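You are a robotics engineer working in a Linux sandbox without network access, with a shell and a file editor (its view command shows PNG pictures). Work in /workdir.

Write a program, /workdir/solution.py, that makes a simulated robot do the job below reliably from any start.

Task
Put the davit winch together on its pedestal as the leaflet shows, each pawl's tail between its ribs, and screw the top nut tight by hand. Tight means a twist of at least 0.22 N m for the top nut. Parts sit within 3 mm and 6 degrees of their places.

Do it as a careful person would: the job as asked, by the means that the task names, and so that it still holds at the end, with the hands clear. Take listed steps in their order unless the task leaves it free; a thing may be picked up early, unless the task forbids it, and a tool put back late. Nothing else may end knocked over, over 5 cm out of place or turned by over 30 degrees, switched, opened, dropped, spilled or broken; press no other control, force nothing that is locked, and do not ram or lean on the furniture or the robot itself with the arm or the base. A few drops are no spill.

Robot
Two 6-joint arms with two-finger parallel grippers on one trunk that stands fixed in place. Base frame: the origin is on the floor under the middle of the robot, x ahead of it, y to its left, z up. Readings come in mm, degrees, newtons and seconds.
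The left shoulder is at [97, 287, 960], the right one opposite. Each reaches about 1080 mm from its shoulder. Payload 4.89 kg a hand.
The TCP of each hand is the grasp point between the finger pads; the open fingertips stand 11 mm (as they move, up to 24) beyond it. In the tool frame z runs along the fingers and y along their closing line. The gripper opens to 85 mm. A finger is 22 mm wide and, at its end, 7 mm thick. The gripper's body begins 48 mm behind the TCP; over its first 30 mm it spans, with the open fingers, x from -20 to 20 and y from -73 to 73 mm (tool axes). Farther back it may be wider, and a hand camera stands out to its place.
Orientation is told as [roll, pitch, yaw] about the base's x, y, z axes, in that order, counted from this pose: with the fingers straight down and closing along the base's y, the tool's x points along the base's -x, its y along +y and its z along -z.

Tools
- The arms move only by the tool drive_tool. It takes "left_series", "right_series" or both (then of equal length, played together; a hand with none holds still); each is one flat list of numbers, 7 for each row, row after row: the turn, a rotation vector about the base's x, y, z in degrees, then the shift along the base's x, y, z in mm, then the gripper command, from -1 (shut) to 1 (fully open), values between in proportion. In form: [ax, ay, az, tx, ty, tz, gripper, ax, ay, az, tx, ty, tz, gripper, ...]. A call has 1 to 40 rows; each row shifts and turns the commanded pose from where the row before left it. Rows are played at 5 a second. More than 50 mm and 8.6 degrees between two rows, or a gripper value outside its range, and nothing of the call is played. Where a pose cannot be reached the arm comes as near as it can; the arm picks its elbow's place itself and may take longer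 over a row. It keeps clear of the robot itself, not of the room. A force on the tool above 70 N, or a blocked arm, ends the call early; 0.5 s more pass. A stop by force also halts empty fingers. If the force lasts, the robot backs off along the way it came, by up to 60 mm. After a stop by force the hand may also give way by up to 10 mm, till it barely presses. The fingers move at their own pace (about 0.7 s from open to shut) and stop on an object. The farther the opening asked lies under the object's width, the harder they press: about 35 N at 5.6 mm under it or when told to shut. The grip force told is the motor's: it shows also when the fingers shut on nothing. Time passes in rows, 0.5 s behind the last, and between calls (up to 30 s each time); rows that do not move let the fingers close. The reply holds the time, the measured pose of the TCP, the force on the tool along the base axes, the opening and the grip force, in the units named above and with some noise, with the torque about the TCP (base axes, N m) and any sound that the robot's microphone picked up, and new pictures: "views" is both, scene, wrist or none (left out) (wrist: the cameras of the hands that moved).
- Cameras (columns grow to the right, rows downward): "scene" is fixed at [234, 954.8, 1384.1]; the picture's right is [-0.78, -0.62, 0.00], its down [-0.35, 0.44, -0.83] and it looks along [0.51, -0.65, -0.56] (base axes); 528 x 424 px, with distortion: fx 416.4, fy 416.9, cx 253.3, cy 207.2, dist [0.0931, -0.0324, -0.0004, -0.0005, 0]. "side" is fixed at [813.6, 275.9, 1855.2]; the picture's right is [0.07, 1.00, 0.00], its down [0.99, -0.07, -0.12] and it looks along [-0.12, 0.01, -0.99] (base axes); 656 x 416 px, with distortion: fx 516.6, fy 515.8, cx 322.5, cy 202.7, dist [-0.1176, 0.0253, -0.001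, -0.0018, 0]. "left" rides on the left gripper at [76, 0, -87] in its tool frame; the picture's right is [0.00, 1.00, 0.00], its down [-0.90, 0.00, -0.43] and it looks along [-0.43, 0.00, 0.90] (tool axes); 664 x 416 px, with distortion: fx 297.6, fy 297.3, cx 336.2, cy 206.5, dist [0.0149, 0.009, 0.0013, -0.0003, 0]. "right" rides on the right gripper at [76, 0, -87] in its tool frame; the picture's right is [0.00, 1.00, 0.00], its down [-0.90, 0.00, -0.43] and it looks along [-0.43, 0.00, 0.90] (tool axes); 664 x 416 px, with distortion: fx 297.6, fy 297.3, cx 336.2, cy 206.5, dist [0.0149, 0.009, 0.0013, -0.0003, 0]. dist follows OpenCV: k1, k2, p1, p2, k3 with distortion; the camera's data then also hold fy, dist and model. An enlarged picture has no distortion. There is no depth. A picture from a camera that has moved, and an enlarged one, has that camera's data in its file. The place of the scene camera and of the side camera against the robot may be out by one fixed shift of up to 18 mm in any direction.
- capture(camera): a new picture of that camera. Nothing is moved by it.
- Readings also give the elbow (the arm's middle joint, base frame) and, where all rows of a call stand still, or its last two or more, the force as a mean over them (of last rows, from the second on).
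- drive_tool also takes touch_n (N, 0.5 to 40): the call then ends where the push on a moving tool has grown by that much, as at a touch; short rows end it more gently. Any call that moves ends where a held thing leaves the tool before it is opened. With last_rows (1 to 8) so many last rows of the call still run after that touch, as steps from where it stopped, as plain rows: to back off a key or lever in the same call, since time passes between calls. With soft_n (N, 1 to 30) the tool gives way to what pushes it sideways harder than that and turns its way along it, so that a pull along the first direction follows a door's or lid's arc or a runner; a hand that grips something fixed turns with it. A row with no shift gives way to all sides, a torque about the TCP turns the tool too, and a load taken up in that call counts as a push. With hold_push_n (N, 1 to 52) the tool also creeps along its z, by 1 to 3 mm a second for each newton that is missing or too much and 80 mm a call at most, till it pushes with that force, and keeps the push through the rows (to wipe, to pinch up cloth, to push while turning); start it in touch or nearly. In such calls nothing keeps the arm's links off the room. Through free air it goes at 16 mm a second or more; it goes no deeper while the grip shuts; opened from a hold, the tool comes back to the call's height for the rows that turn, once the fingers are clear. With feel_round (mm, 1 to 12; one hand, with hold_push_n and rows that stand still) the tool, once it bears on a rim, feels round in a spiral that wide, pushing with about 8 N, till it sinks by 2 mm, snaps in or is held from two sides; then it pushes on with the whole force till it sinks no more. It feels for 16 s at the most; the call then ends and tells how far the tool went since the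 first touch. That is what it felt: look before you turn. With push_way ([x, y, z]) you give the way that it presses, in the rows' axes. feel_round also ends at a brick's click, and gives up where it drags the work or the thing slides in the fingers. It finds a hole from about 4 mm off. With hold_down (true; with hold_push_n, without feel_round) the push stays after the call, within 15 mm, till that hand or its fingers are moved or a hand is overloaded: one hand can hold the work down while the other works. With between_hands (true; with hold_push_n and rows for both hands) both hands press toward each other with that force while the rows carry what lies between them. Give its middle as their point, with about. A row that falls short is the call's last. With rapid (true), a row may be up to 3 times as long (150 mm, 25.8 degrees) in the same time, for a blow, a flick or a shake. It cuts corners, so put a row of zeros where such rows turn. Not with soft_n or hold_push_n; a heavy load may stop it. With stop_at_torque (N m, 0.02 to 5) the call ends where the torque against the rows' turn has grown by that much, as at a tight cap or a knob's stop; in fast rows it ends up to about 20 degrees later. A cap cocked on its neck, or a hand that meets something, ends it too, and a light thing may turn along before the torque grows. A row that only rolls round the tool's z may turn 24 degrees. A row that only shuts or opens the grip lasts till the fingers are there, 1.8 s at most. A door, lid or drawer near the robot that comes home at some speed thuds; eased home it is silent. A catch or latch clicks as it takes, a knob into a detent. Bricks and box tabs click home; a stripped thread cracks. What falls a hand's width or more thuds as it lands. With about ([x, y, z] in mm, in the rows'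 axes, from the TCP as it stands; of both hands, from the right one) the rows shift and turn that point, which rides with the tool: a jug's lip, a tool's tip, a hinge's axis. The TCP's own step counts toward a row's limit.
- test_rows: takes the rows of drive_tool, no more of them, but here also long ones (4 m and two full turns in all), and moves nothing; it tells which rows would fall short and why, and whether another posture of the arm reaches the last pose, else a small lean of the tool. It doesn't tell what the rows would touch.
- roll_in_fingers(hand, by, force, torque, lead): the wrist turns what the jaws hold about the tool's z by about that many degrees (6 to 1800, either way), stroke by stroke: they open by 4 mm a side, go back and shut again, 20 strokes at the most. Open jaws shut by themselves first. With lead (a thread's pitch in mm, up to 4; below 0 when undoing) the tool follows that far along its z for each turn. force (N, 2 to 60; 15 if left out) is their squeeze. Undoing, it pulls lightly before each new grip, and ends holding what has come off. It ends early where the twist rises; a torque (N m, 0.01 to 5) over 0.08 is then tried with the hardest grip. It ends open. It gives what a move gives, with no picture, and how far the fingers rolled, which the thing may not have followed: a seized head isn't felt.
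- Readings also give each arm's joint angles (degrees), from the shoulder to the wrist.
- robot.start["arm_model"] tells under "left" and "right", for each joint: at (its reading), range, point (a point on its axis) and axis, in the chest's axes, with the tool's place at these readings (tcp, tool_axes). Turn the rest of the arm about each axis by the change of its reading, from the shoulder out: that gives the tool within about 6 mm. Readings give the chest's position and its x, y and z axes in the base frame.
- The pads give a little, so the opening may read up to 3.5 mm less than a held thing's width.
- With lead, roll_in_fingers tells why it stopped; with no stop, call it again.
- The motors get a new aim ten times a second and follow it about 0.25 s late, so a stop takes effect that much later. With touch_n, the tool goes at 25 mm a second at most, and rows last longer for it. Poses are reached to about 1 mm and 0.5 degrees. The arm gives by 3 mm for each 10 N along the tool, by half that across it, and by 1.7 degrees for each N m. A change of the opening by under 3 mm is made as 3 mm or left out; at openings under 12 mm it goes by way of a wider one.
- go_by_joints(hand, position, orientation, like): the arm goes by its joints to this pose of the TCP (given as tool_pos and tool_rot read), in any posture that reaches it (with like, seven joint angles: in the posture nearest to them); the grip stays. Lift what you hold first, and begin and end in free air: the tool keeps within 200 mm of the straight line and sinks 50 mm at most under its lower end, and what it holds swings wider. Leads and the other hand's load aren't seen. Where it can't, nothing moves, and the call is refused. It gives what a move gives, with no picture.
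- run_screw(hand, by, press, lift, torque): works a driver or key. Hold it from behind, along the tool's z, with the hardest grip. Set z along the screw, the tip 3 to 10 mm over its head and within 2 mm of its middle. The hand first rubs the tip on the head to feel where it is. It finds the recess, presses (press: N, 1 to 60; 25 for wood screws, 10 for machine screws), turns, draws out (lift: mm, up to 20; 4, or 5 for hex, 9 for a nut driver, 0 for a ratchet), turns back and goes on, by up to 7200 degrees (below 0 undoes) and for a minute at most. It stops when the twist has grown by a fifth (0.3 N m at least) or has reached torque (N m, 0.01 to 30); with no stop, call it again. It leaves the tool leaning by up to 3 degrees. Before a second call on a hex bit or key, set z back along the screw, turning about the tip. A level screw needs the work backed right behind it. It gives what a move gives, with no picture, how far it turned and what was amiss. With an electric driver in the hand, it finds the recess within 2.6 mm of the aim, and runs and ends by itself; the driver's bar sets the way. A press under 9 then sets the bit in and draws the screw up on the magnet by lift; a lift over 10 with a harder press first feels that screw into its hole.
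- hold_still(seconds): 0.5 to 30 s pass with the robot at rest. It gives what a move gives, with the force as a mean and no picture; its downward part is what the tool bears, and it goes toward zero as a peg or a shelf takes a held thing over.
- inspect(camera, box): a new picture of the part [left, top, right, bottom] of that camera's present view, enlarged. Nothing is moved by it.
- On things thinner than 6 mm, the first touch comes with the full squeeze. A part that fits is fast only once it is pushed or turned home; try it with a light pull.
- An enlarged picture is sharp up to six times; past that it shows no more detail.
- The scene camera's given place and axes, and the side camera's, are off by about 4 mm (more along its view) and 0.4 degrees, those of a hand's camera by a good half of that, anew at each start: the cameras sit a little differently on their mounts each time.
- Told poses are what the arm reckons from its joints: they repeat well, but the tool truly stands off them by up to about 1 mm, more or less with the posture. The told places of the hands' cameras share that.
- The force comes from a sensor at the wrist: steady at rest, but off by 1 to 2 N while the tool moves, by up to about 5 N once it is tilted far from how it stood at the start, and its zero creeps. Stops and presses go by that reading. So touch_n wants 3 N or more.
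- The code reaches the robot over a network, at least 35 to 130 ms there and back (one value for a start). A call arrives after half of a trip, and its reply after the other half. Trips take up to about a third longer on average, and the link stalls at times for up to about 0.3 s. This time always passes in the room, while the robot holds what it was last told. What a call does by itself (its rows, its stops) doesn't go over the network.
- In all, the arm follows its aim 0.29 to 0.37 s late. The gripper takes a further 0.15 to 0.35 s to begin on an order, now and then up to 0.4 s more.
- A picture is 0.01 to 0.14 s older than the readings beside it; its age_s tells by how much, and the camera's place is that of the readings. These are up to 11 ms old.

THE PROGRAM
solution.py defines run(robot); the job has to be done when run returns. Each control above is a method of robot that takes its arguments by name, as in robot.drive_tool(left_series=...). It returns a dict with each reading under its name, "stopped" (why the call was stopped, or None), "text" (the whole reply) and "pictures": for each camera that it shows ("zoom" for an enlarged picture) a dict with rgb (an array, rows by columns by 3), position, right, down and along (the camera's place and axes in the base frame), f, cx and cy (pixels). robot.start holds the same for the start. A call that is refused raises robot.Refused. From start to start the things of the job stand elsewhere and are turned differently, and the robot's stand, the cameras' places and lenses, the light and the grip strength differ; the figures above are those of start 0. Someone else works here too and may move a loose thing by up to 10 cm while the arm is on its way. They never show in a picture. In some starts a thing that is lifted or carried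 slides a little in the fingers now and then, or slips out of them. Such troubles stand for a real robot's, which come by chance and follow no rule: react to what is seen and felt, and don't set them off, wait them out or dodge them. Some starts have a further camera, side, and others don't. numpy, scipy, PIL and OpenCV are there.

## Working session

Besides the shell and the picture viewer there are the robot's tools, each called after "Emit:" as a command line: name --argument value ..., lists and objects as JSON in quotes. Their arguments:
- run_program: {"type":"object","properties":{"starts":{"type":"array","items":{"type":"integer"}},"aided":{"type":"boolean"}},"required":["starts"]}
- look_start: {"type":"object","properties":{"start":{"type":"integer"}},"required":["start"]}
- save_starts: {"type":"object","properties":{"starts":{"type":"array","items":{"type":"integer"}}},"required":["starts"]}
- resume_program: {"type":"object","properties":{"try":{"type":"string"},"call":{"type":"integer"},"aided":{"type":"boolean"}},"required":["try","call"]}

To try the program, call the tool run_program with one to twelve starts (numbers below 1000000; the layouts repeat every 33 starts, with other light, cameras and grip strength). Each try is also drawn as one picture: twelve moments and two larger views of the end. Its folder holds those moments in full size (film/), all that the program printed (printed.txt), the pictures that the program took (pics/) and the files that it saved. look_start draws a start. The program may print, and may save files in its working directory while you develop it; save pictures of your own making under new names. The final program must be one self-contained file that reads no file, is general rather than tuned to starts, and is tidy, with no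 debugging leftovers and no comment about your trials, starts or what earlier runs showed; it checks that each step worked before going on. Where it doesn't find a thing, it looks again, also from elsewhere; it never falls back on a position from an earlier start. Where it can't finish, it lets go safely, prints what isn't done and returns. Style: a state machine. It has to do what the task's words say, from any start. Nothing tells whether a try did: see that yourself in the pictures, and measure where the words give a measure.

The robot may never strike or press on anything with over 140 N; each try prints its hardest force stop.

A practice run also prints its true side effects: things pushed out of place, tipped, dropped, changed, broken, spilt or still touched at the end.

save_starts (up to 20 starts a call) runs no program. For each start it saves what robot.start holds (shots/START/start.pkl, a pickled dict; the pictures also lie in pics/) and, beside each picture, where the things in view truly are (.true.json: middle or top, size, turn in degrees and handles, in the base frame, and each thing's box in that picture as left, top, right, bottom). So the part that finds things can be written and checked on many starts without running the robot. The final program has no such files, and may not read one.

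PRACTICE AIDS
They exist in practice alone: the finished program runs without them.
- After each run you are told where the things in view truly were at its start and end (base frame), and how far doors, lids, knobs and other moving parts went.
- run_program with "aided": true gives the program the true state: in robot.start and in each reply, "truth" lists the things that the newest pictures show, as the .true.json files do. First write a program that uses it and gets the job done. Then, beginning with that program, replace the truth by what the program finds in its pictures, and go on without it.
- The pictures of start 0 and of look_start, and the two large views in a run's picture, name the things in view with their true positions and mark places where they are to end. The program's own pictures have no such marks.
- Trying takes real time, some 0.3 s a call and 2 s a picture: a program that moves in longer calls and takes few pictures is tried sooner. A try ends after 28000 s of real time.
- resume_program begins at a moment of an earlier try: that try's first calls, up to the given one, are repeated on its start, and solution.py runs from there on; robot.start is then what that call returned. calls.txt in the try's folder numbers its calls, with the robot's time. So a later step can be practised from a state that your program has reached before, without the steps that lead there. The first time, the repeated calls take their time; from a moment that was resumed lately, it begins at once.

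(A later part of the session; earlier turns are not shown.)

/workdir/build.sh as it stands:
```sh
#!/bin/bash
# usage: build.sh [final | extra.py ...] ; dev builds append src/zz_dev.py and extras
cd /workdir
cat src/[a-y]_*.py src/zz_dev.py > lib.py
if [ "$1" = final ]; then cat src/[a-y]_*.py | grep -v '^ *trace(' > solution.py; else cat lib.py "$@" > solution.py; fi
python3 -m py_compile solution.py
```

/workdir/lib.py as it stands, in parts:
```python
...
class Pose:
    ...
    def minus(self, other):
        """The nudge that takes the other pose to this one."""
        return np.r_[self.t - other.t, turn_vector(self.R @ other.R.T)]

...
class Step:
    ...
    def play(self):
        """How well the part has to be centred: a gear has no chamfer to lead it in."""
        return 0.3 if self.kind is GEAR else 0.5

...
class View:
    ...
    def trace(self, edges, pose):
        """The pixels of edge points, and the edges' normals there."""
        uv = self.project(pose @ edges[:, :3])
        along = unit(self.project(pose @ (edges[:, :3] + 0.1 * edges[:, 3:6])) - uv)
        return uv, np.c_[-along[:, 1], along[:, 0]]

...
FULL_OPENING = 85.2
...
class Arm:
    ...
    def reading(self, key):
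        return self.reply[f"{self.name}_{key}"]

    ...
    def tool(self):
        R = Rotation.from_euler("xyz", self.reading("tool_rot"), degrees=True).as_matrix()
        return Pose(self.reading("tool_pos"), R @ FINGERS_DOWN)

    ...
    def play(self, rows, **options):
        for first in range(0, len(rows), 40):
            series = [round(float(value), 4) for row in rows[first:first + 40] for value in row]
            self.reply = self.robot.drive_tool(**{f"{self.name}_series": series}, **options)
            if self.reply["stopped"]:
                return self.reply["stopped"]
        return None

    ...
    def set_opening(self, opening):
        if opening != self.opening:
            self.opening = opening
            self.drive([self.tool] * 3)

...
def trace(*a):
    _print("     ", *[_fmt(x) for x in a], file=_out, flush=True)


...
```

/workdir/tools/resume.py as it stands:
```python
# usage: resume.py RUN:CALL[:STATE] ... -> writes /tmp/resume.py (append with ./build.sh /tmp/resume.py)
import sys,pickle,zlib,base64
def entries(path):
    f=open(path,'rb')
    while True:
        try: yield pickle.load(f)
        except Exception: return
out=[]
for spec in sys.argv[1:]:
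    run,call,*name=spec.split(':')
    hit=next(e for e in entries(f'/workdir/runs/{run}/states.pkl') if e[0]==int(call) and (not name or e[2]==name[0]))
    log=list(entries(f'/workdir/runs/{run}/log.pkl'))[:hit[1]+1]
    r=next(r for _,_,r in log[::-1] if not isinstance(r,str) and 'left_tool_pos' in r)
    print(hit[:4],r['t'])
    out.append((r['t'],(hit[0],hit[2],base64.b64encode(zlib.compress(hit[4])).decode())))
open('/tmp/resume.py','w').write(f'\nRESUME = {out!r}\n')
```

Emit:
resume_program --try "026_start1" --call 370

```text
start 1: the program ran to its end; ended at 941 s after 18 calls; force stops 0; side effects: none; picture: runs/027_start1/film.png
truly, at the start (base frame, mm): winch pedestal middle [748.0, 137.0, 794.0], turned -92.0 degrees; gear bush middle [660.0, 5.0, 742.0], turned -90.0 degrees; winch gear middle [720.0, 5.0, 740.0], turned -90.0 degrees; winch pawl middle [660.0, -107.0, 740.0], turned -90.0 degrees; roller bearing middle [795.0, 0.0, 744.0], turned -90.0 degrees; thrust washer middle [873.0, 0.0, 743.0], turned -90.0 degrees; gear bush middle [660.0, -45.0, 742.0], turned -90.0 degrees; winch gear middle [720.0, -60.0, 740.0], turned -90.0 degrees; winch pawl middle [660.0, -177.0, 740.0], turned -90.0 degrees; roller bearing middle [795.0, -75.0, 744.0], turned -90.0 degrees; thrust washer middle [873.0, -80.0, 743.0], turned -90.0 degrees; bearing spacer middle [725.0, -127.0, 742.0], turned -90.0 degrees; winch drum middle [910.0, 489.0, 779.0], turned -14.0 degrees; lower jaw middle [855.0, 330.0, 745.0], turned -90.0 degrees; stripper ring middle [639.0, 352.0, 739.0], turned -66.0 degrees; upper jaw middle [674.0, 473.0, 743.0], turned -121.0 degrees
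truly, at the end (base frame, mm): winch pedestal middle [748.0, 137.0, 794.0], turned -92.0 degrees; gear bush middle [747.0, 103.0, 755.0], turned -80.0 degrees; winch gear middle [749.0, 171.0, 753.0], turned -53.0 degrees; winch pawl middle [787.0, 137.0, 753.0], turned -92.0 degrees; roller bearing middle [748.0, 137.0, 817.0], turned -84.0 degrees; thrust washer middle [748.0, 137.0, 769.0], turned -110.0 degrees; gear bush middle [749.0, 171.0, 755.0], turned 75.0 degrees; winch gear middle [747.0, 103.0, 754.0], turned -85.0 degrees; winch pawl middle [710.0, 138.0, 753.0], turned 89.0 degrees; roller bearing middle [748.0, 137.0, 781.0], turned -81.0 degrees; thrust washer middle [748.0, 137.0, 844.0], turned -68.0 degrees; bearing spacer middle [748.0, 137.0, 799.0], turned -78.0 degrees; winch drum middle [748.0, 137.0, 795.0], turned -42.0 degrees; lower jaw middle [748.0, 137.0, 825.0], turned -106.0 degrees; stripper ring middle [749.0, 136.0, 831.0], turned -79.0 degrees; upper jaw middle [748.0, 137.0, 837.0], turned -154.0 degrees
real time 473 cpu 2
```

```bash
cd /workdir; cut -c1-600 runs/$(ls runs | tail -1)/trace.txt
```

```text
      held 0.95 [ 0.41 -0.13 -0.39  0.14 -0.03 -0.  ] [0.16 0.07 0.18 0.25 0.24 3.  ]
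      pedestal 0.88 [-0.18 -0.1   0.15  0.02 -0.02 -0.03] [-0.1   0.02 -0.18] noise 2.07
      seat [-0.23 -0.16  0.15 -0.   -0.   -0.03]
      short [0.07 0.49 9.45] [ 0.07 -0.01 -0.35 -0.02 -0.13 -0.  ] (0.60 0.30 0.50) stopped in row 14 (l
      start [ 0.07 -0.01  4.65 -0.02 -0.13 -0.  ] (0.60 0.30 0.50) (-0.05 0.12 0.03) 52.00 24.90 stopped in row 14 (left hand): the force on the tool changed by as much as was asked; the 
      turn [  0.07  -0.51   4.45  -0.06  -0.12 -36.1 ] (3.20 -2.20 -0.10) (-0.08 0.14 0.04) 52.00 -11.20 None
      turn [ -0.43  -0.91   4.35  -0.    -0.14 -71.8 ] (2.70 -2.20 -0.10) (-0.11 0.08 0.04) 52.00 -46.90 None
      turn [  -0.93   -1.01    4.15   -0.13   -0.23 -108.  ] (-1.70 -1.20 -1.40) (-0.09 0.07 0.04) 52.00 -83.10 None
      roll [  -0.93   -0.01    3.25    0.04   -0.22 -108.1 ] (0.40 0.30 -0.70) (-0.05 0.06 -0.01) 64.80 -83.20 None
      (t: 867.4 fingers rolled: 360.0 strokes: 3) (stopped text t chest position chest axes fingers rolled strokes pictures)
      pedestal 0.88 [-0.23 -0.12  0.69 -0.12  0.05  0.  ] [-0.12  0.01  0.36] noise 1.53
      nut 1.11 [ -0.08   0.02 129.35]
      roll [  -0.73    0.19    1.45   -1.12   -0.13 -107.8 ] (1.20 0.80 -0.60) (-0.13 0.17 0.00) 64.80 -83.30 None
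      (t: 897.2 fingers rolled: 360.0 strokes: 3) (stopped text t chest position chest axes fingers rolled strokes pictures)
      pedestal 0.86 [-0.26 -0.07  0.25 -0.11  0.03 -0.02] [-0.12  0.07 -0.13] noise 1.52
      nut 1.09 [ -0.08   0.05 127.85]
      roll [-0.43  0.39  1.05 -0.27  0.74 20.7 ] (0.30 0.50 -0.70) (-0.07 0.02 0.00) 64.80 45.40 the twist at the wrist rose to the torque asked for
      (t: 936.2 fingers rolled: 285.0 strokes: 4 stopped: the twist at the wrist rose to the torque asked for) (stopped text t chest position chest axes fingers rolled strokes pictures)
      pedestal 0.83 [-0.32  0.11  0.25  0.04 -0.01  0.02] [-0.16  0.23 -0.12] noise 1.63
      nut 0.71 [ -1.72  -1.98 129.77]
      pedestal 0.82 [-0.21 -0.05  0.32  0.05 -0.08 -0.  ] [-0.02  0.03 -0.06] noise 1.61
      sits 0.99 [ 0.07  0.14 -0.47 -0.14  0.06 -0.01]
!! real time 473 cpu 2
```

```bash
cd /workdir; grep -n "roll_in" runs/027_start1/calls.txt | cut -c1-150; python3 tools/resume.py 026_start1:370; cat >> /tmp/resume.py <<'EOF'
def EXPERIMENT(job, robot):
    arm = job.grip.arm
    arm.reply = robot.start
    start = arm.tool
    def show(w): trace(w, arm.tool.minus(start), arm.reading("wrist_force"), arm.reading("moment"), arm.width, arm.reading("finger_force"), str(arm.reply["stopped"])[:60])
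    arm.opening = 64.8
    show("start")
    arm.set_opening(44); show("shut")
    g = arm.opening / FULL_OPENING * 2 - 1
    for k in range(14):
        arm.play([[0, 0, -2 if k < 6 else -4, 0, 0, 0, g]] + [[0] * 6 + [g]] * 3); show("turn")
        if abs(arm.reading("moment")[2]) > 1.3: break
    for k in range(5):
        arm.play([[0, 0, 3, 0, 0, 0, g]] + [[0] * 6 + [g]] * 3); show("back")
EOF
./build.sh /tmp/resume.py; tail -8 runs/027_start1/calls.txt | cut -c1-100
```

```text
380:380 867.4 s roll_in_fingers
382:382 897.2 s roll_in_fingers
384:384 936.2 s roll_in_fingers
(370, 133, 'ALIGN', 17) 821.9
381 867.5 s inspect
382 897.2 s roll_in_fingers
383 897.2 s inspect
384 936.2 s roll_in_fingers
385 936.2 s inspect
386 938.3 s drive_tool
387 940.5 s drive_tool
388 940.5 s inspect
```

Emit:
resume_program --try "027_start1" --call 384

```text
start 1: the program ran to its end; ended at 967 s after 20 calls; force stops 0; side effects: winch cap is still touched; picture: runs/028_start1/film.png
truly, at the start (base frame, mm): winch pedestal middle [748.0, 137.0, 794.0], turned -92.0 degrees; gear bush middle [660.0, 5.0, 742.0], turned -90.0 degrees; winch gear middle [720.0, 5.0, 740.0], turned -90.0 degrees; winch pawl middle [660.0, -107.0, 740.0], turned -90.0 degrees; roller bearing middle [795.0, 0.0, 744.0], turned -90.0 degrees; thrust washer middle [873.0, 0.0, 743.0], turned -90.0 degrees; gear bush middle [660.0, -45.0, 742.0], turned -90.0 degrees; winch gear middle [720.0, -60.0, 740.0], turned -90.0 degrees; winch pawl middle [660.0, -177.0, 740.0], turned -90.0 degrees; roller bearing middle [795.0, -75.0, 744.0], turned -90.0 degrees; thrust washer middle [873.0, -80.0, 743.0], turned -90.0 degrees; bearing spacer middle [725.0, -127.0, 742.0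], turned -90.0 degrees; winch drum middle [910.0, 489.0, 779.0], turned -14.0 degrees; lower jaw middle [855.0, 330.0, 745.0], turned -90.0 degrees; stripper ring middle [639.0, 352.0, 739.0], turned -66.0 degrees; upper jaw middle [674.0, 473.0, 743.0], turned -121.0 degrees
truly, at the end (base frame, mm): winch pedestal middle [748.0, 137.0, 794.0], turned -92.0 degrees; thrust washer middle [748.0, 137.0, 844.0], turned -72.0 degrees; winch drum middle [748.0, 136.0, 795.0], turned -46.0 degrees; lower jaw middle [747.0, 137.0, 825.0], turned -110.0 degrees; stripper ring middle [748.0, 136.0, 831.0], turned -82.0 degrees; upper jaw middle [748.0, 137.0, 837.0], turned -157.0 degrees; feeder arm middle [737.0, 138.0, 840.0], turned -99.0 degrees; winch spindle middle [749.0, 137.0, 845.0], turned -60.0 degrees; top nut middle [748.0, 137.0, 859.0], turned -161.0 degrees; gear board middle [770.0, -95.0, 743.0], turned -90.0 degrees; leaflet middle [1050.0, 155.0, 858.0], turned -90.0 degrees; drum board middle [770.0, 405.0, 733.0], turned -90.0 degrees
real time 242 cpu 1
```

```bash
cd /workdir; cut -c1-200 runs/$(ls runs | tail -1)/trace.txt
```

```text
      start [0. 0. 0. 0. 0. 0.] (0.30 0.50 -0.70) (-0.07 0.02 0.00) 64.80 0.10 the twist at the wrist rose to the torque asked for
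      shut [ 0.   0.   0.1 -0.   0.  -0.1] (-0.60 0.80 0.50) (-0.13 0.00 -0.02) 51.60 38.60 None
      turn [ 0.    0.    0.1   0.05 -0.08 -1.6 ] (-0.20 0.60 0.20) (-0.08 -0.03 0.09) 51.60 38.70 None
      turn [ 0.    0.    0.1  -0.03 -0.14 -3.7 ] (-0.20 0.60 0.80) (-0.11 -0.02 0.11) 51.60 38.80 None
      turn [ 0.1   0.    0.2  -0.03 -0.14 -5.6 ] (0.30 0.90 0.10) (-0.15 0.00 0.07) 51.60 38.40 None
      turn [ 0.1   0.    0.2  -0.04 -0.14 -7.8 ] (1.30 0.00 -0.30) (0.00 0.08 0.09) 51.10 37.50 None
      turn [ 0.1   0.    0.2  -0.04 -0.14 -9.8 ] (1.40 0.40 -0.10) (-0.08 0.06 -0.02) 51.10 36.70 None
      turn [  0.2    0.     0.2   -0.04  -0.14 -11.9 ] (0.50 0.90 0.60) (-0.17 0.09 -0.01) 50.90 35.90 None
      turn [  0.3    0.     0.3   -0.14  -0.18 -15.5 ] (0.30 0.20 0.90) (0.02 0.22 0.10) 50.40 35.00 None
      turn [  0.3   -0.1    0.3   -0.14  -0.17 -19.5 ] (0.30 0.70 -0.30) (-0.16 -0.09 0.08) 50.40 34.30 None
      turn [  0.3   -0.1    0.2   -0.15  -0.17 -23.5 ] (0.00 0.40 0.60) (-0.09 -0.05 0.10) 50.40 34.90 None
      turn [  0.4   -0.2    0.2   -0.16  -0.16 -27.2 ] (0.00 -0.10 0.40) (-0.09 0.14 0.24) 50.40 34.30 None
      turn [  0.4   -0.2    0.2   -0.13  -0.25 -31.5 ] (1.60 -0.30 -0.50) (0.15 -0.05 0.23) 50.40 34.50 None
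      turn [  0.3   -0.3    0.2   -0.14  -0.25 -35.1 ] (2.10 -2.00 -0.30) (-0.05 0.04 0.37) 50.40 34.20 None
      turn [  0.3   -0.3    0.2   -0.15  -0.25 -38.9 ] (1.20 0.70 0.00) (-0.36 0.19 0.53) 50.40 34.50 None
      turn [  0.2   -0.4    0.2   -0.18  -0.14 -42.6 ] (3.80 -1.80 -0.20) (-0.19 0.18 0.68) 50.40 33.90 None
      back [  0.2   -0.3    0.2   -0.18  -0.15 -41.  ] (0.80 -1.70 -0.10) (0.10 -0.09 -0.31) 50.40 34.50 None
      back [  0.2   -0.3    0.1   -0.17  -0.15 -38.  ] (-0.20 1.60 -0.10) (-0.72 0.14 -0.02) 49.90 34.90 None
      back [  0.2   -0.3    0.    -0.17  -0.15 -34.9 ] (0.20 2.60 0.30) (-0.49 0.23 0.04) 50.40 35.00 None
      back [  0.2   -0.3    0.    -0.16  -0.16 -31.8 ] (1.70 0.00 -0.60) (0.44 0.08 -0.16) 50.40 34.40 None
      back [  0.2   -0.2   -0.1   -0.06  -0.13 -28.8 ] (0.40 -0.10 -0.40) (-0.44 -0.13 -0.16) 50.40 34.20 None
!! real time 242 cpu 1
```

```bash
cd /workdir && wc -l src/*.py && cat build.sh
```

```text
  217 src/a_geometry.py
  255 src/b_parts.py
  251 src/c_vision.py
  211 src/d_robot.py
  278 src/e_site.py
  184 src/f_plan.py
  369 src/g_job.py
  123 src/zz_dev.py
 1888 total
#!/bin/bash
# usage: build.sh [final | extra.py ...] ; dev builds append src/zz_dev.py and extras
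cd /workdir
cat src/[a-y]_*.py src/zz_dev.py > lib.py
if [ "$1" = final ]; then cat src/[a-y]_*.py | grep -v '^ *trace(' > solution.py; else cat lib.py "$@" > solution.py; fi
python3 -m py_compile solution.py
```

```bash
cd /workdir && cat src/g_job.py
```

```text
# ----------------------------------------------------------------------------- the state machine

HOVER = 45.0
CRUISE = 85.0
HOME = 2.7


class State(Enum):
    FIND_PEDESTAL = auto()
    CALIBRATE = auto()
    SURVEY = auto()
    CHOOSE = auto()
    SEARCH = auto()
    INSPECT = auto()
    APPROACH = auto()
    GRASP = auto()
    ALIGN = auto()
    INSERT = auto()
    RELEASE = auto()
    VERIFY = auto()
    TIGHTEN = auto()
    RECOVER = auto()
    FINISH = auto()
    DONE = auto()


class Job:
    """The states of the job. Each method named after a state does its work and names the next."""

    def __init__(self, robot):
        self.robot = robot
        self.arms = [Arm(robot, "left"), Arm(robot, "right")]
        self.todo, self.failures = list(STEPS), 0
        self.site = self.part = self.grip = self.target = self.last_seen = None
        self.glimpses, self.carrying = [], False

    @property
    def step(self):
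        return self.todo[0]

    @property
    def usable_arms(self):
        return [arm for arm in self.arms if arm.calibrated]

    @property
    def missing(self):
        """The kinds of the parts that are still needed and haven't been found."""
        return list((Counter(step.kind for step in self.todo) - Counter(p.kind for p in self.site.loose)).elements())

    def nearest_arms(self, point):
        return sorted(self.usable_arms or self.arms, key=lambda arm: np.linalg.norm(point - arm.base))

    def park(self, arm):
        rest = Pose(arm.base + (360, arm.side * 80, 140), FINGERS_DOWN)
        if np.linalg.norm(arm.tool.t - rest.t) > 20:
            arm.move(*route(arm, rest, self.site.relief(blanket=CRUISE)))

    def travel(self, arm, goal, load=()):
        """Move an arm over the bench to a goal, once the other one is out of its way."""
        self.park(next(other for other in self.arms if other is not arm))
        far = np.linalg.norm((goal.t - arm.tool.t)[:2]) > 100
        arm.move(*route(arm, goal, self.site.relief(blanket=RAIL if load else CRUISE * far), load))

    def look(self, arms, points, distance, dislike, frame=None):
        """A picture of the points by the first of the arms that can get a view, or None."""
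        for arm in arms:
            pose = viewpoint(arm, self.site, points, distance, dislike)
            if pose:
                self.travel(arm, pose)
                return arm.photograph(points if frame is None else frame)
        return None

    def look_down(self, middle, dislike):
        return self.look(self.nearest_arms(middle), middle + hoop(60), 330, dislike, middle + hoop(155))

    def find_pedestal(self):
        views = [View(picture) for picture in self.robot.start["pictures"].values()]
        for guess, angle in itertools.product(pedestal_guesses(views), (10, 30)):
            self.site = Site(Pose(guess), blanket=280)
            view = self.look(self.nearest_arms(guess), guess + hoop(120, 20), 400, slant(angle))
            fit = view and recognise_pedestal(view, guess)
            if fit:
                self.site = Site(fit.pose, blanket=110)
                return State.CALIBRATE
        raise Trouble("the pedestal wasn't found")

    def calibrate(self):
        """Find how each hand's camera truly sits, by looking at the pedestal from several sides."""
        site, doubt = self.site, spread(8, 3)
        points = site.pedestal @ np.vstack([hoop(62, FLANGE), hoop(16, COLUMN_TOP)])
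        frame = site.pedestal @ np.vstack([hoop(90, 13), hoop(20, COLUMN_TOP)])
        for arm in self.nearest_arms(site.pedestal.t):
            views, fits = [], []

            def dislike(sight, t, R):
                apart = np.min([np.full(len(R), 100.0)] + [turn_between(R, view.tool.R) for view in views], 0)
                fingers = slant(25, [view.tool.R[:, 2] for view in views])(R[..., 2], t, R)
                return 0.3 * slant(30)(sight, t, R) + 0.6 * fingers - apart / 40
            for _ in range(5):
                view = self.look([arm], points, 230, dislike, frame)
                fit = view and view.locate(site.assembly, Fit(site.pedestal, spread(8, 3)), 12, span=150)
                trace(arm.name, fit and (fit.support, fit.pose.minus(site.pedestal)))
                if fit and fit.support > 0.45:
                    views.append(view)
                    fits.append(fit)
            if len(fits) >= 3:
                arm.mount, pedestal = hand_eye(views, fits, arm.mount, Fit(site.pedestal, doubt))
                site.pedestal = site.pedestal if self.usable_arms else pedestal
                arm.calibrated, doubt = True, spread(0.7, 0.2)
                trace(arm.name, arm.mount.t, pedestal.t, pedestal.yaw)
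        if not self.usable_arms:
            raise Trouble("no camera could be calibrated")
        return State.SURVEY

    def survey(self):
        site = self.site
        places = [(x * way, y) for y, way in ((-380, -1), (-160, 1), (160, -1), (380, 1)) for x in (-105, 105)]
        views = list(filter(None, (self.look_down(site.bench @ (*place, BOARD), slant(0)) for place in places)))
        site.fit_bench(views)
        site.spot(views, self.missing)
        site.blanket = 0.0
        trace([(p.kind.name, (site.bench.inverse() @ p.fit.pose.t).round(), round(p.fit.support, 2)) for p in site.loose])
        return State.CHOOSE

    def choose(self):
        """Of the parts that suit the next step, take the one with the easiest grip."""
        if not self.todo:
            return State.TIGHTEN
        options = [(part, plan_grip(self.usable_arms, self.site, part, self.step))
                   for part in self.site.loose if part.kind is self.step.kind]
        if not options:
            self.last_seen = self.site.pedestal.t
            return State.SEARCH
        self.part, self.grip = min(options, key=lambda option: (not option[0].fallen, option[1].cost if option[1] else np.inf))
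        return State.INSPECT

    def lookouts(self):
        """Pictures round the place where a part was last seen, and then of the whole bench."""
        sights = []
        for angle in (0, 30, 30):
            view = self.look_down(self.last_seen, slant(angle, sights))
            if view:
                sights.append(view.pose.R[:, 2])
                yield view
        places = [self.site.bench @ (x, y, BOARD) for x in (-105, 105) for y in (-560, -380, -190, 0, 190, 380, 560)]
        for place in sorted(places, key=lambda place: np.linalg.norm(place - self.last_seen)):
            yield from filter(None, [self.look_down(place, slant(0))])

    def search(self):
        """Find a part that was moved or has fallen."""
        kind, views = self.step.kind, []
        lacking = self.missing.count(kind)
        for view in self.lookouts():
            views.append(view)
            self.site.spot([view], [kind], 0.55, fallen=True)
            if len(views) == 3 and self.missing.count(kind) == lacking:
                self.site.spot(views, [kind], 0.35, fallen=True)
            if self.missing.count(kind) < lacking:
                return State.CHOOSE
        self.site.spot(views, [kind], 0.2, fallen=True)
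        if self.missing.count(kind) < lacking:
            return State.CHOOSE
        raise Trouble(f"the {kind.name} wasn't found")

    def hover_pose(self):
        grip = self.grip
        return (grip.source @ grip.hold).shifted(grip.source.R @ way_in(self.part.kind, grip.hold.R) + HOVER * UP)

    def inspect(self):
        """Measure the part and its neighbours, from another side than the hand will come from."""
        site, part, kind = self.site, self.part, self.part.kind
        middle = part.fit.pose @ kind.centre
        arms, later = self.nearest_arms(middle), []
        if self.grip:
            arms, later = [self.grip.arm, *arms], [unit(middle - (self.hover_pose() @ self.grip.arm.mount).t)]
        top = hoop(kind.radius + 1, (part.fit.pose @ kind.hull)[:, 2].max() + 1) + middle * (1, 1, 0)
        frame = np.vstack([part.fit.pose @ kind.hull, middle + hoop(kind.radius + 42)])
        view = self.look(arms, top, 150 + 2 * kind.extent, slant(25, later), frame)
        self.glimpses = recognise(view, part, 14, site.bodies(but=part)) if view else []
        trace([(round(f.support, 2), f.pose @ kind.centre - middle, f.pose.tilt) for f in self.glimpses[:3]])
        if not self.glimpses:
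            site.loose.remove(part)
            site.mistaken += [part] * part.fallen
            self.last_seen = middle
            raise Trouble(f"the {kind.name} isn't where it was")
        part.fit = self.glimpses[0]
        for other in site.loose:
            if other is not part and math.dist(other.fit.pose.t[:2], middle[:2]) < kind.radius + other.kind.radius + 30:
                other.fit = next(iter(recognise(view, other, 8, site.bodies(but=other))), other.fit)
        return State.APPROACH

    def hover(self):
        """Plan the grip and bring the open fingers over the part."""
        self.grip = plan_grip(self.usable_arms, self.site, self.part, self.step)
        if not self.grip:
            raise Trouble(f"there is no way to grip the {self.part.kind.name}")
        arm, goal = self.grip.arm, self.hover_pose()
        trace(arm.name, "lean", math.degrees(math.asin(self.grip.hold.R[2, 0])), "cost", self.grip.cost, "drop", self.grip.drop)
        arm.set_opening(gap(self.part.kind, 4.5))
        if np.linalg.norm(goal.minus(arm.tool)) > 12:
            self.travel(arm, goal)
        return arm

    def approach(self):
        """From just above, measure the part again; the two pictures have to agree."""
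        arm, part, kind = self.hover(), self.part, self.part.kind
        view = arm.photograph(np.vstack([part.fit.pose @ kind.hull, part.fit.pose @ kind.centre + hoop(kind.size + 8)]))
        fit = confirmed(view, kind, self.glimpses, self.site.bodies(but=part))
        if not fit:
            raise Trouble(f"two pictures of the {kind.name} disagree")
        part.fit = fit
        trace("at", self.site.bench.inverse() @ fit.pose.t, "tilt", fit.pose.tilt)
        return State.GRASP

    def in_fingers(self):
        return -4.5 < self.grip.arm.width - self.part.kind.width < 1.5

    def check_hold(self):
        if not self.in_fingers():
            raise Trouble(f"the {self.part.kind.name} isn't in the fingers")

    def grasp(self):
        """Lower the fingers round the part, ready to stop at a touch; shut them and lift."""
        arm, kind = self.hover(), self.part.kind
        goal, above = self.grip.source @ self.grip.hold, self.hover_pose()
        entry = above.raised(-HOVER)
        if np.linalg.norm(entry.t - goal.t) > 1:
            arm.settle(above, 0.4)
        arm.creep((above.raised(-10), 25), (entry.raised(22), 25), (entry, 15), (goal, 15))
        trace("miss", goal.minus(arm.tool), arm.reading("wrist_force"), arm.reply["stopped"])
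        if np.linalg.norm(goal.t - arm.tool.t) > 2.5:
            raise Trouble(f"the fingers met something on their way to the {kind.name}")
        arm.set_opening(kind.width - 8)
        trace("width", arm.width, arm.reading("finger_force"), arm.reading("wrist_force"))
        self.check_hold()
        self.grip.hold, self.carrying = self.grip.source.inverse() @ arm.tool, True
        self.site.loose.remove(self.part)
        arm.move(arm.tool.raised(25), speed=50)
        trace("width", arm.width, arm.reading("wrist_force"))
        self.check_hold()
        return State.ALIGN

    def align(self):
        """Measure the held part and its guide in one picture, and bring the one over the other."""
        site, step, grip = self.site, self.step, self.grip
        arm, kind, seat = grip.arm, step.kind, site.pedestal @ step.seat
        self.travel(arm, standoff(site, step, grip), [grip.hold.inverse() @ kind.hull])
        self.check_hold()
        expected = arm.tool @ grip.hold.inverse()
        view = arm.photograph(np.vstack([expected @ kind.hull, seat @ step.mouth,
                                         seat @ hoop(kind.bore + 16, step.mouth[0, 2] - 5)]))
        held = recognise_held(view, kind, expected, site.screens())
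        trace("held", held.support, held.seen_from(arm.tool).pose.minus(arm.tool.inverse() @ expected), np.diag(held.cov) ** 0.5)
        if held.support < 0.45:
            raise Trouble(f"the {kind.name} wasn't seen in the fingers")
        self.target = site.sighted_seat(view, step, [(kind.shape, held.pose)])
        trace("seat", self.target.minus(seat))
        if kind.round:
            self.target = Pose(self.target.t, held.pose.levelled().R)
        grip.hold, grip.spin = held.pose.inverse() @ arm.tool, wrap(self.target.yaw - seat.yaw)
        if np.linalg.norm(self.target.minus(held.pose)[3:]) > 4:
            return State.ALIGN
        arm.move((self.target @ grip.hold).raised(step.clear + 12), speed=100)
        return State.INSERT

    def lower(self, home, mouth):
        """Lower the held part till it touches something, slowly at its guide's mouth; push it on if it binds there."""
        arm, start = self.grip.arm, self.grip.arm.tool
        height = start.t[2] - home.t[2]
        legs = ((mouth - 4, 5), (4, 25), (0 if self.grip.drop else -1.5, 6))
        arm.creep(*((start.raised(z - height), speed) for z, speed in legs if z < height), touch=4)
        trace("short", start.t - home.t, arm.tool.minus(home), arm.reading("wrist_force"), str(arm.reply["stopped"])[:20])
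        height = arm.tool.t[2] - home.t[2]
        if HOME < height < mouth - 0.7:
            arm.creep((arm.tool.raised(-height - self.step.push / 2), 12), touch=self.step.push)
            trace("pressed", arm.tool.minus(home), arm.reading("wrist_force"), str(arm.reply["stopped"])[:20])
        self.check_hold()

    def insert(self):
        """Lower the part by touch. Where it bears on a rim, lift it and try beside the lowest touch so far."""
        step, grip = self.step, self.grip
        arm, rest = grip.arm, grip.drop + step.thread
        home, mouth = (self.target @ grip.hold).raised(rest), step.travel - rest
        entering = grip.hold.inverse() @ (0, 0, step.kind.hull[:, 2].min() * step.kind.round)
        if step.clear > step.travel:
            arm.creep((home.raised(mouth + 8), 25))
        aim, lowest = (mouth + 3) * UP, np.inf * np.ones(3)
        for attempt in range(6):
            arm.settle(home.shifted(aim), step.play, entering)
            start = arm.tool.t - home.t
            self.lower(home, mouth)
            touch = arm.tool.t - home.t
            if touch[2] < HOME:
                return State.RELEASE
            lowest, slide = min(lowest, touch, key=lambda point: point[2]), (touch - start) * (1, 1, 0)
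            way = unit(slide) if lowest is touch and np.linalg.norm(slide) > 0.4 else about_z(137 * attempt)[:, 0]
            aim = np.r_[(lowest + 0.8 * way)[:2], touch[2] + 3]
        raise Trouble(f"the {step.kind.name} didn't go home")

    def release(self):
        arm, kind = self.grip.arm, self.step.kind
        arm.set_opening(gap(kind, 3))
        self.carrying = False
        clear = arm.tool.raised(1).shifted(way_in(kind, arm.tool.R))
        arm.move(clear, clear.raised(25), speed=50)
        return State.VERIFY

    def seen_seated(self, seat):
        """The fit of the step's part on a seat, as one of three pictures shows it, or None."""
        site, kind, sights = self.site, self.step.kind, []
        where = site.pedestal @ seat
        points, frame = where @ hoop(kind.radius, kind.height + 0.5), where @ np.vstack([kind.hull, hoop(kind.extent + 25)])
        for angle in (45, 30, 55):
            view = self.look([self.grip.arm, *self.usable_arms], points, 150 + kind.extent, slant(angle, sights), frame)
            if view:
                sights.append(view.pose.R[:, 2])
                fit = site.sighted_part(view, kind, where)
                off = fit.pose.minus(seat)
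                trace("sits", fit.support, off)
                if fit.support > 0.4 and np.linalg.norm(off[:3]) < 2.5 and np.linalg.norm(off[3:5 if kind.round else 6]) < 5:
                    return fit
        return None

    def verify(self):
        """See that the part sits in its place."""
        site, step = self.site, self.step
        fit = self.seen_seated(step.seat.raised(step.thread))
        if not fit:
            self.last_seen = (site.pedestal @ step.seat).t
            raise Trouble(f"the {step.kind.name} doesn't sit in its place")
        site.seated.append((step.kind, fit.pose))
        self.todo.pop(0)
        self.failures, site.mistaken = 0, []
        return State.CHOOSE

    def tighten(self):
        return State.FINISH

    def recover(self):
        """After some trouble: get clear, and go on from what the fingers and the pictures tell."""
        self.failures += 1
        if self.failures > 2 or not self.grip:
            return State.FINISH
        arm, kind = self.grip.arm, self.step.kind
        if self.carrying and self.in_fingers():
            arm.move(arm.tool.raised(8), speed=20)
            return State.ALIGN
        arm.set_opening(max(arm.opening, gap(kind, 3)))
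        if self.carrying:
            self.carrying, self.last_seen = False, np.r_[arm.tool.t[:2], self.site.pedestal.t[2] + BOARD]
            if math.dist((arm.tool @ self.grip.hold.inverse()).t[:2], (self.site.pedestal @ self.step.seat).t[:2]) < 5:
                return State.VERIFY
        return State.CHOOSE if self.part in self.site.loose else State.SEARCH

    def finish(self):
        return State.DONE

    def advance(self, state):
        try:
            return getattr(self, state.name.lower())()
        except (Trouble, self.robot.Refused) as trouble:
            print(f"{state.name}: {trouble}")
            return State.RECOVER


def run(robot):
    job, state = Job(robot), State.FIND_PEDESTAL
    while state is not State.DONE:
        state = job.advance(state)
```

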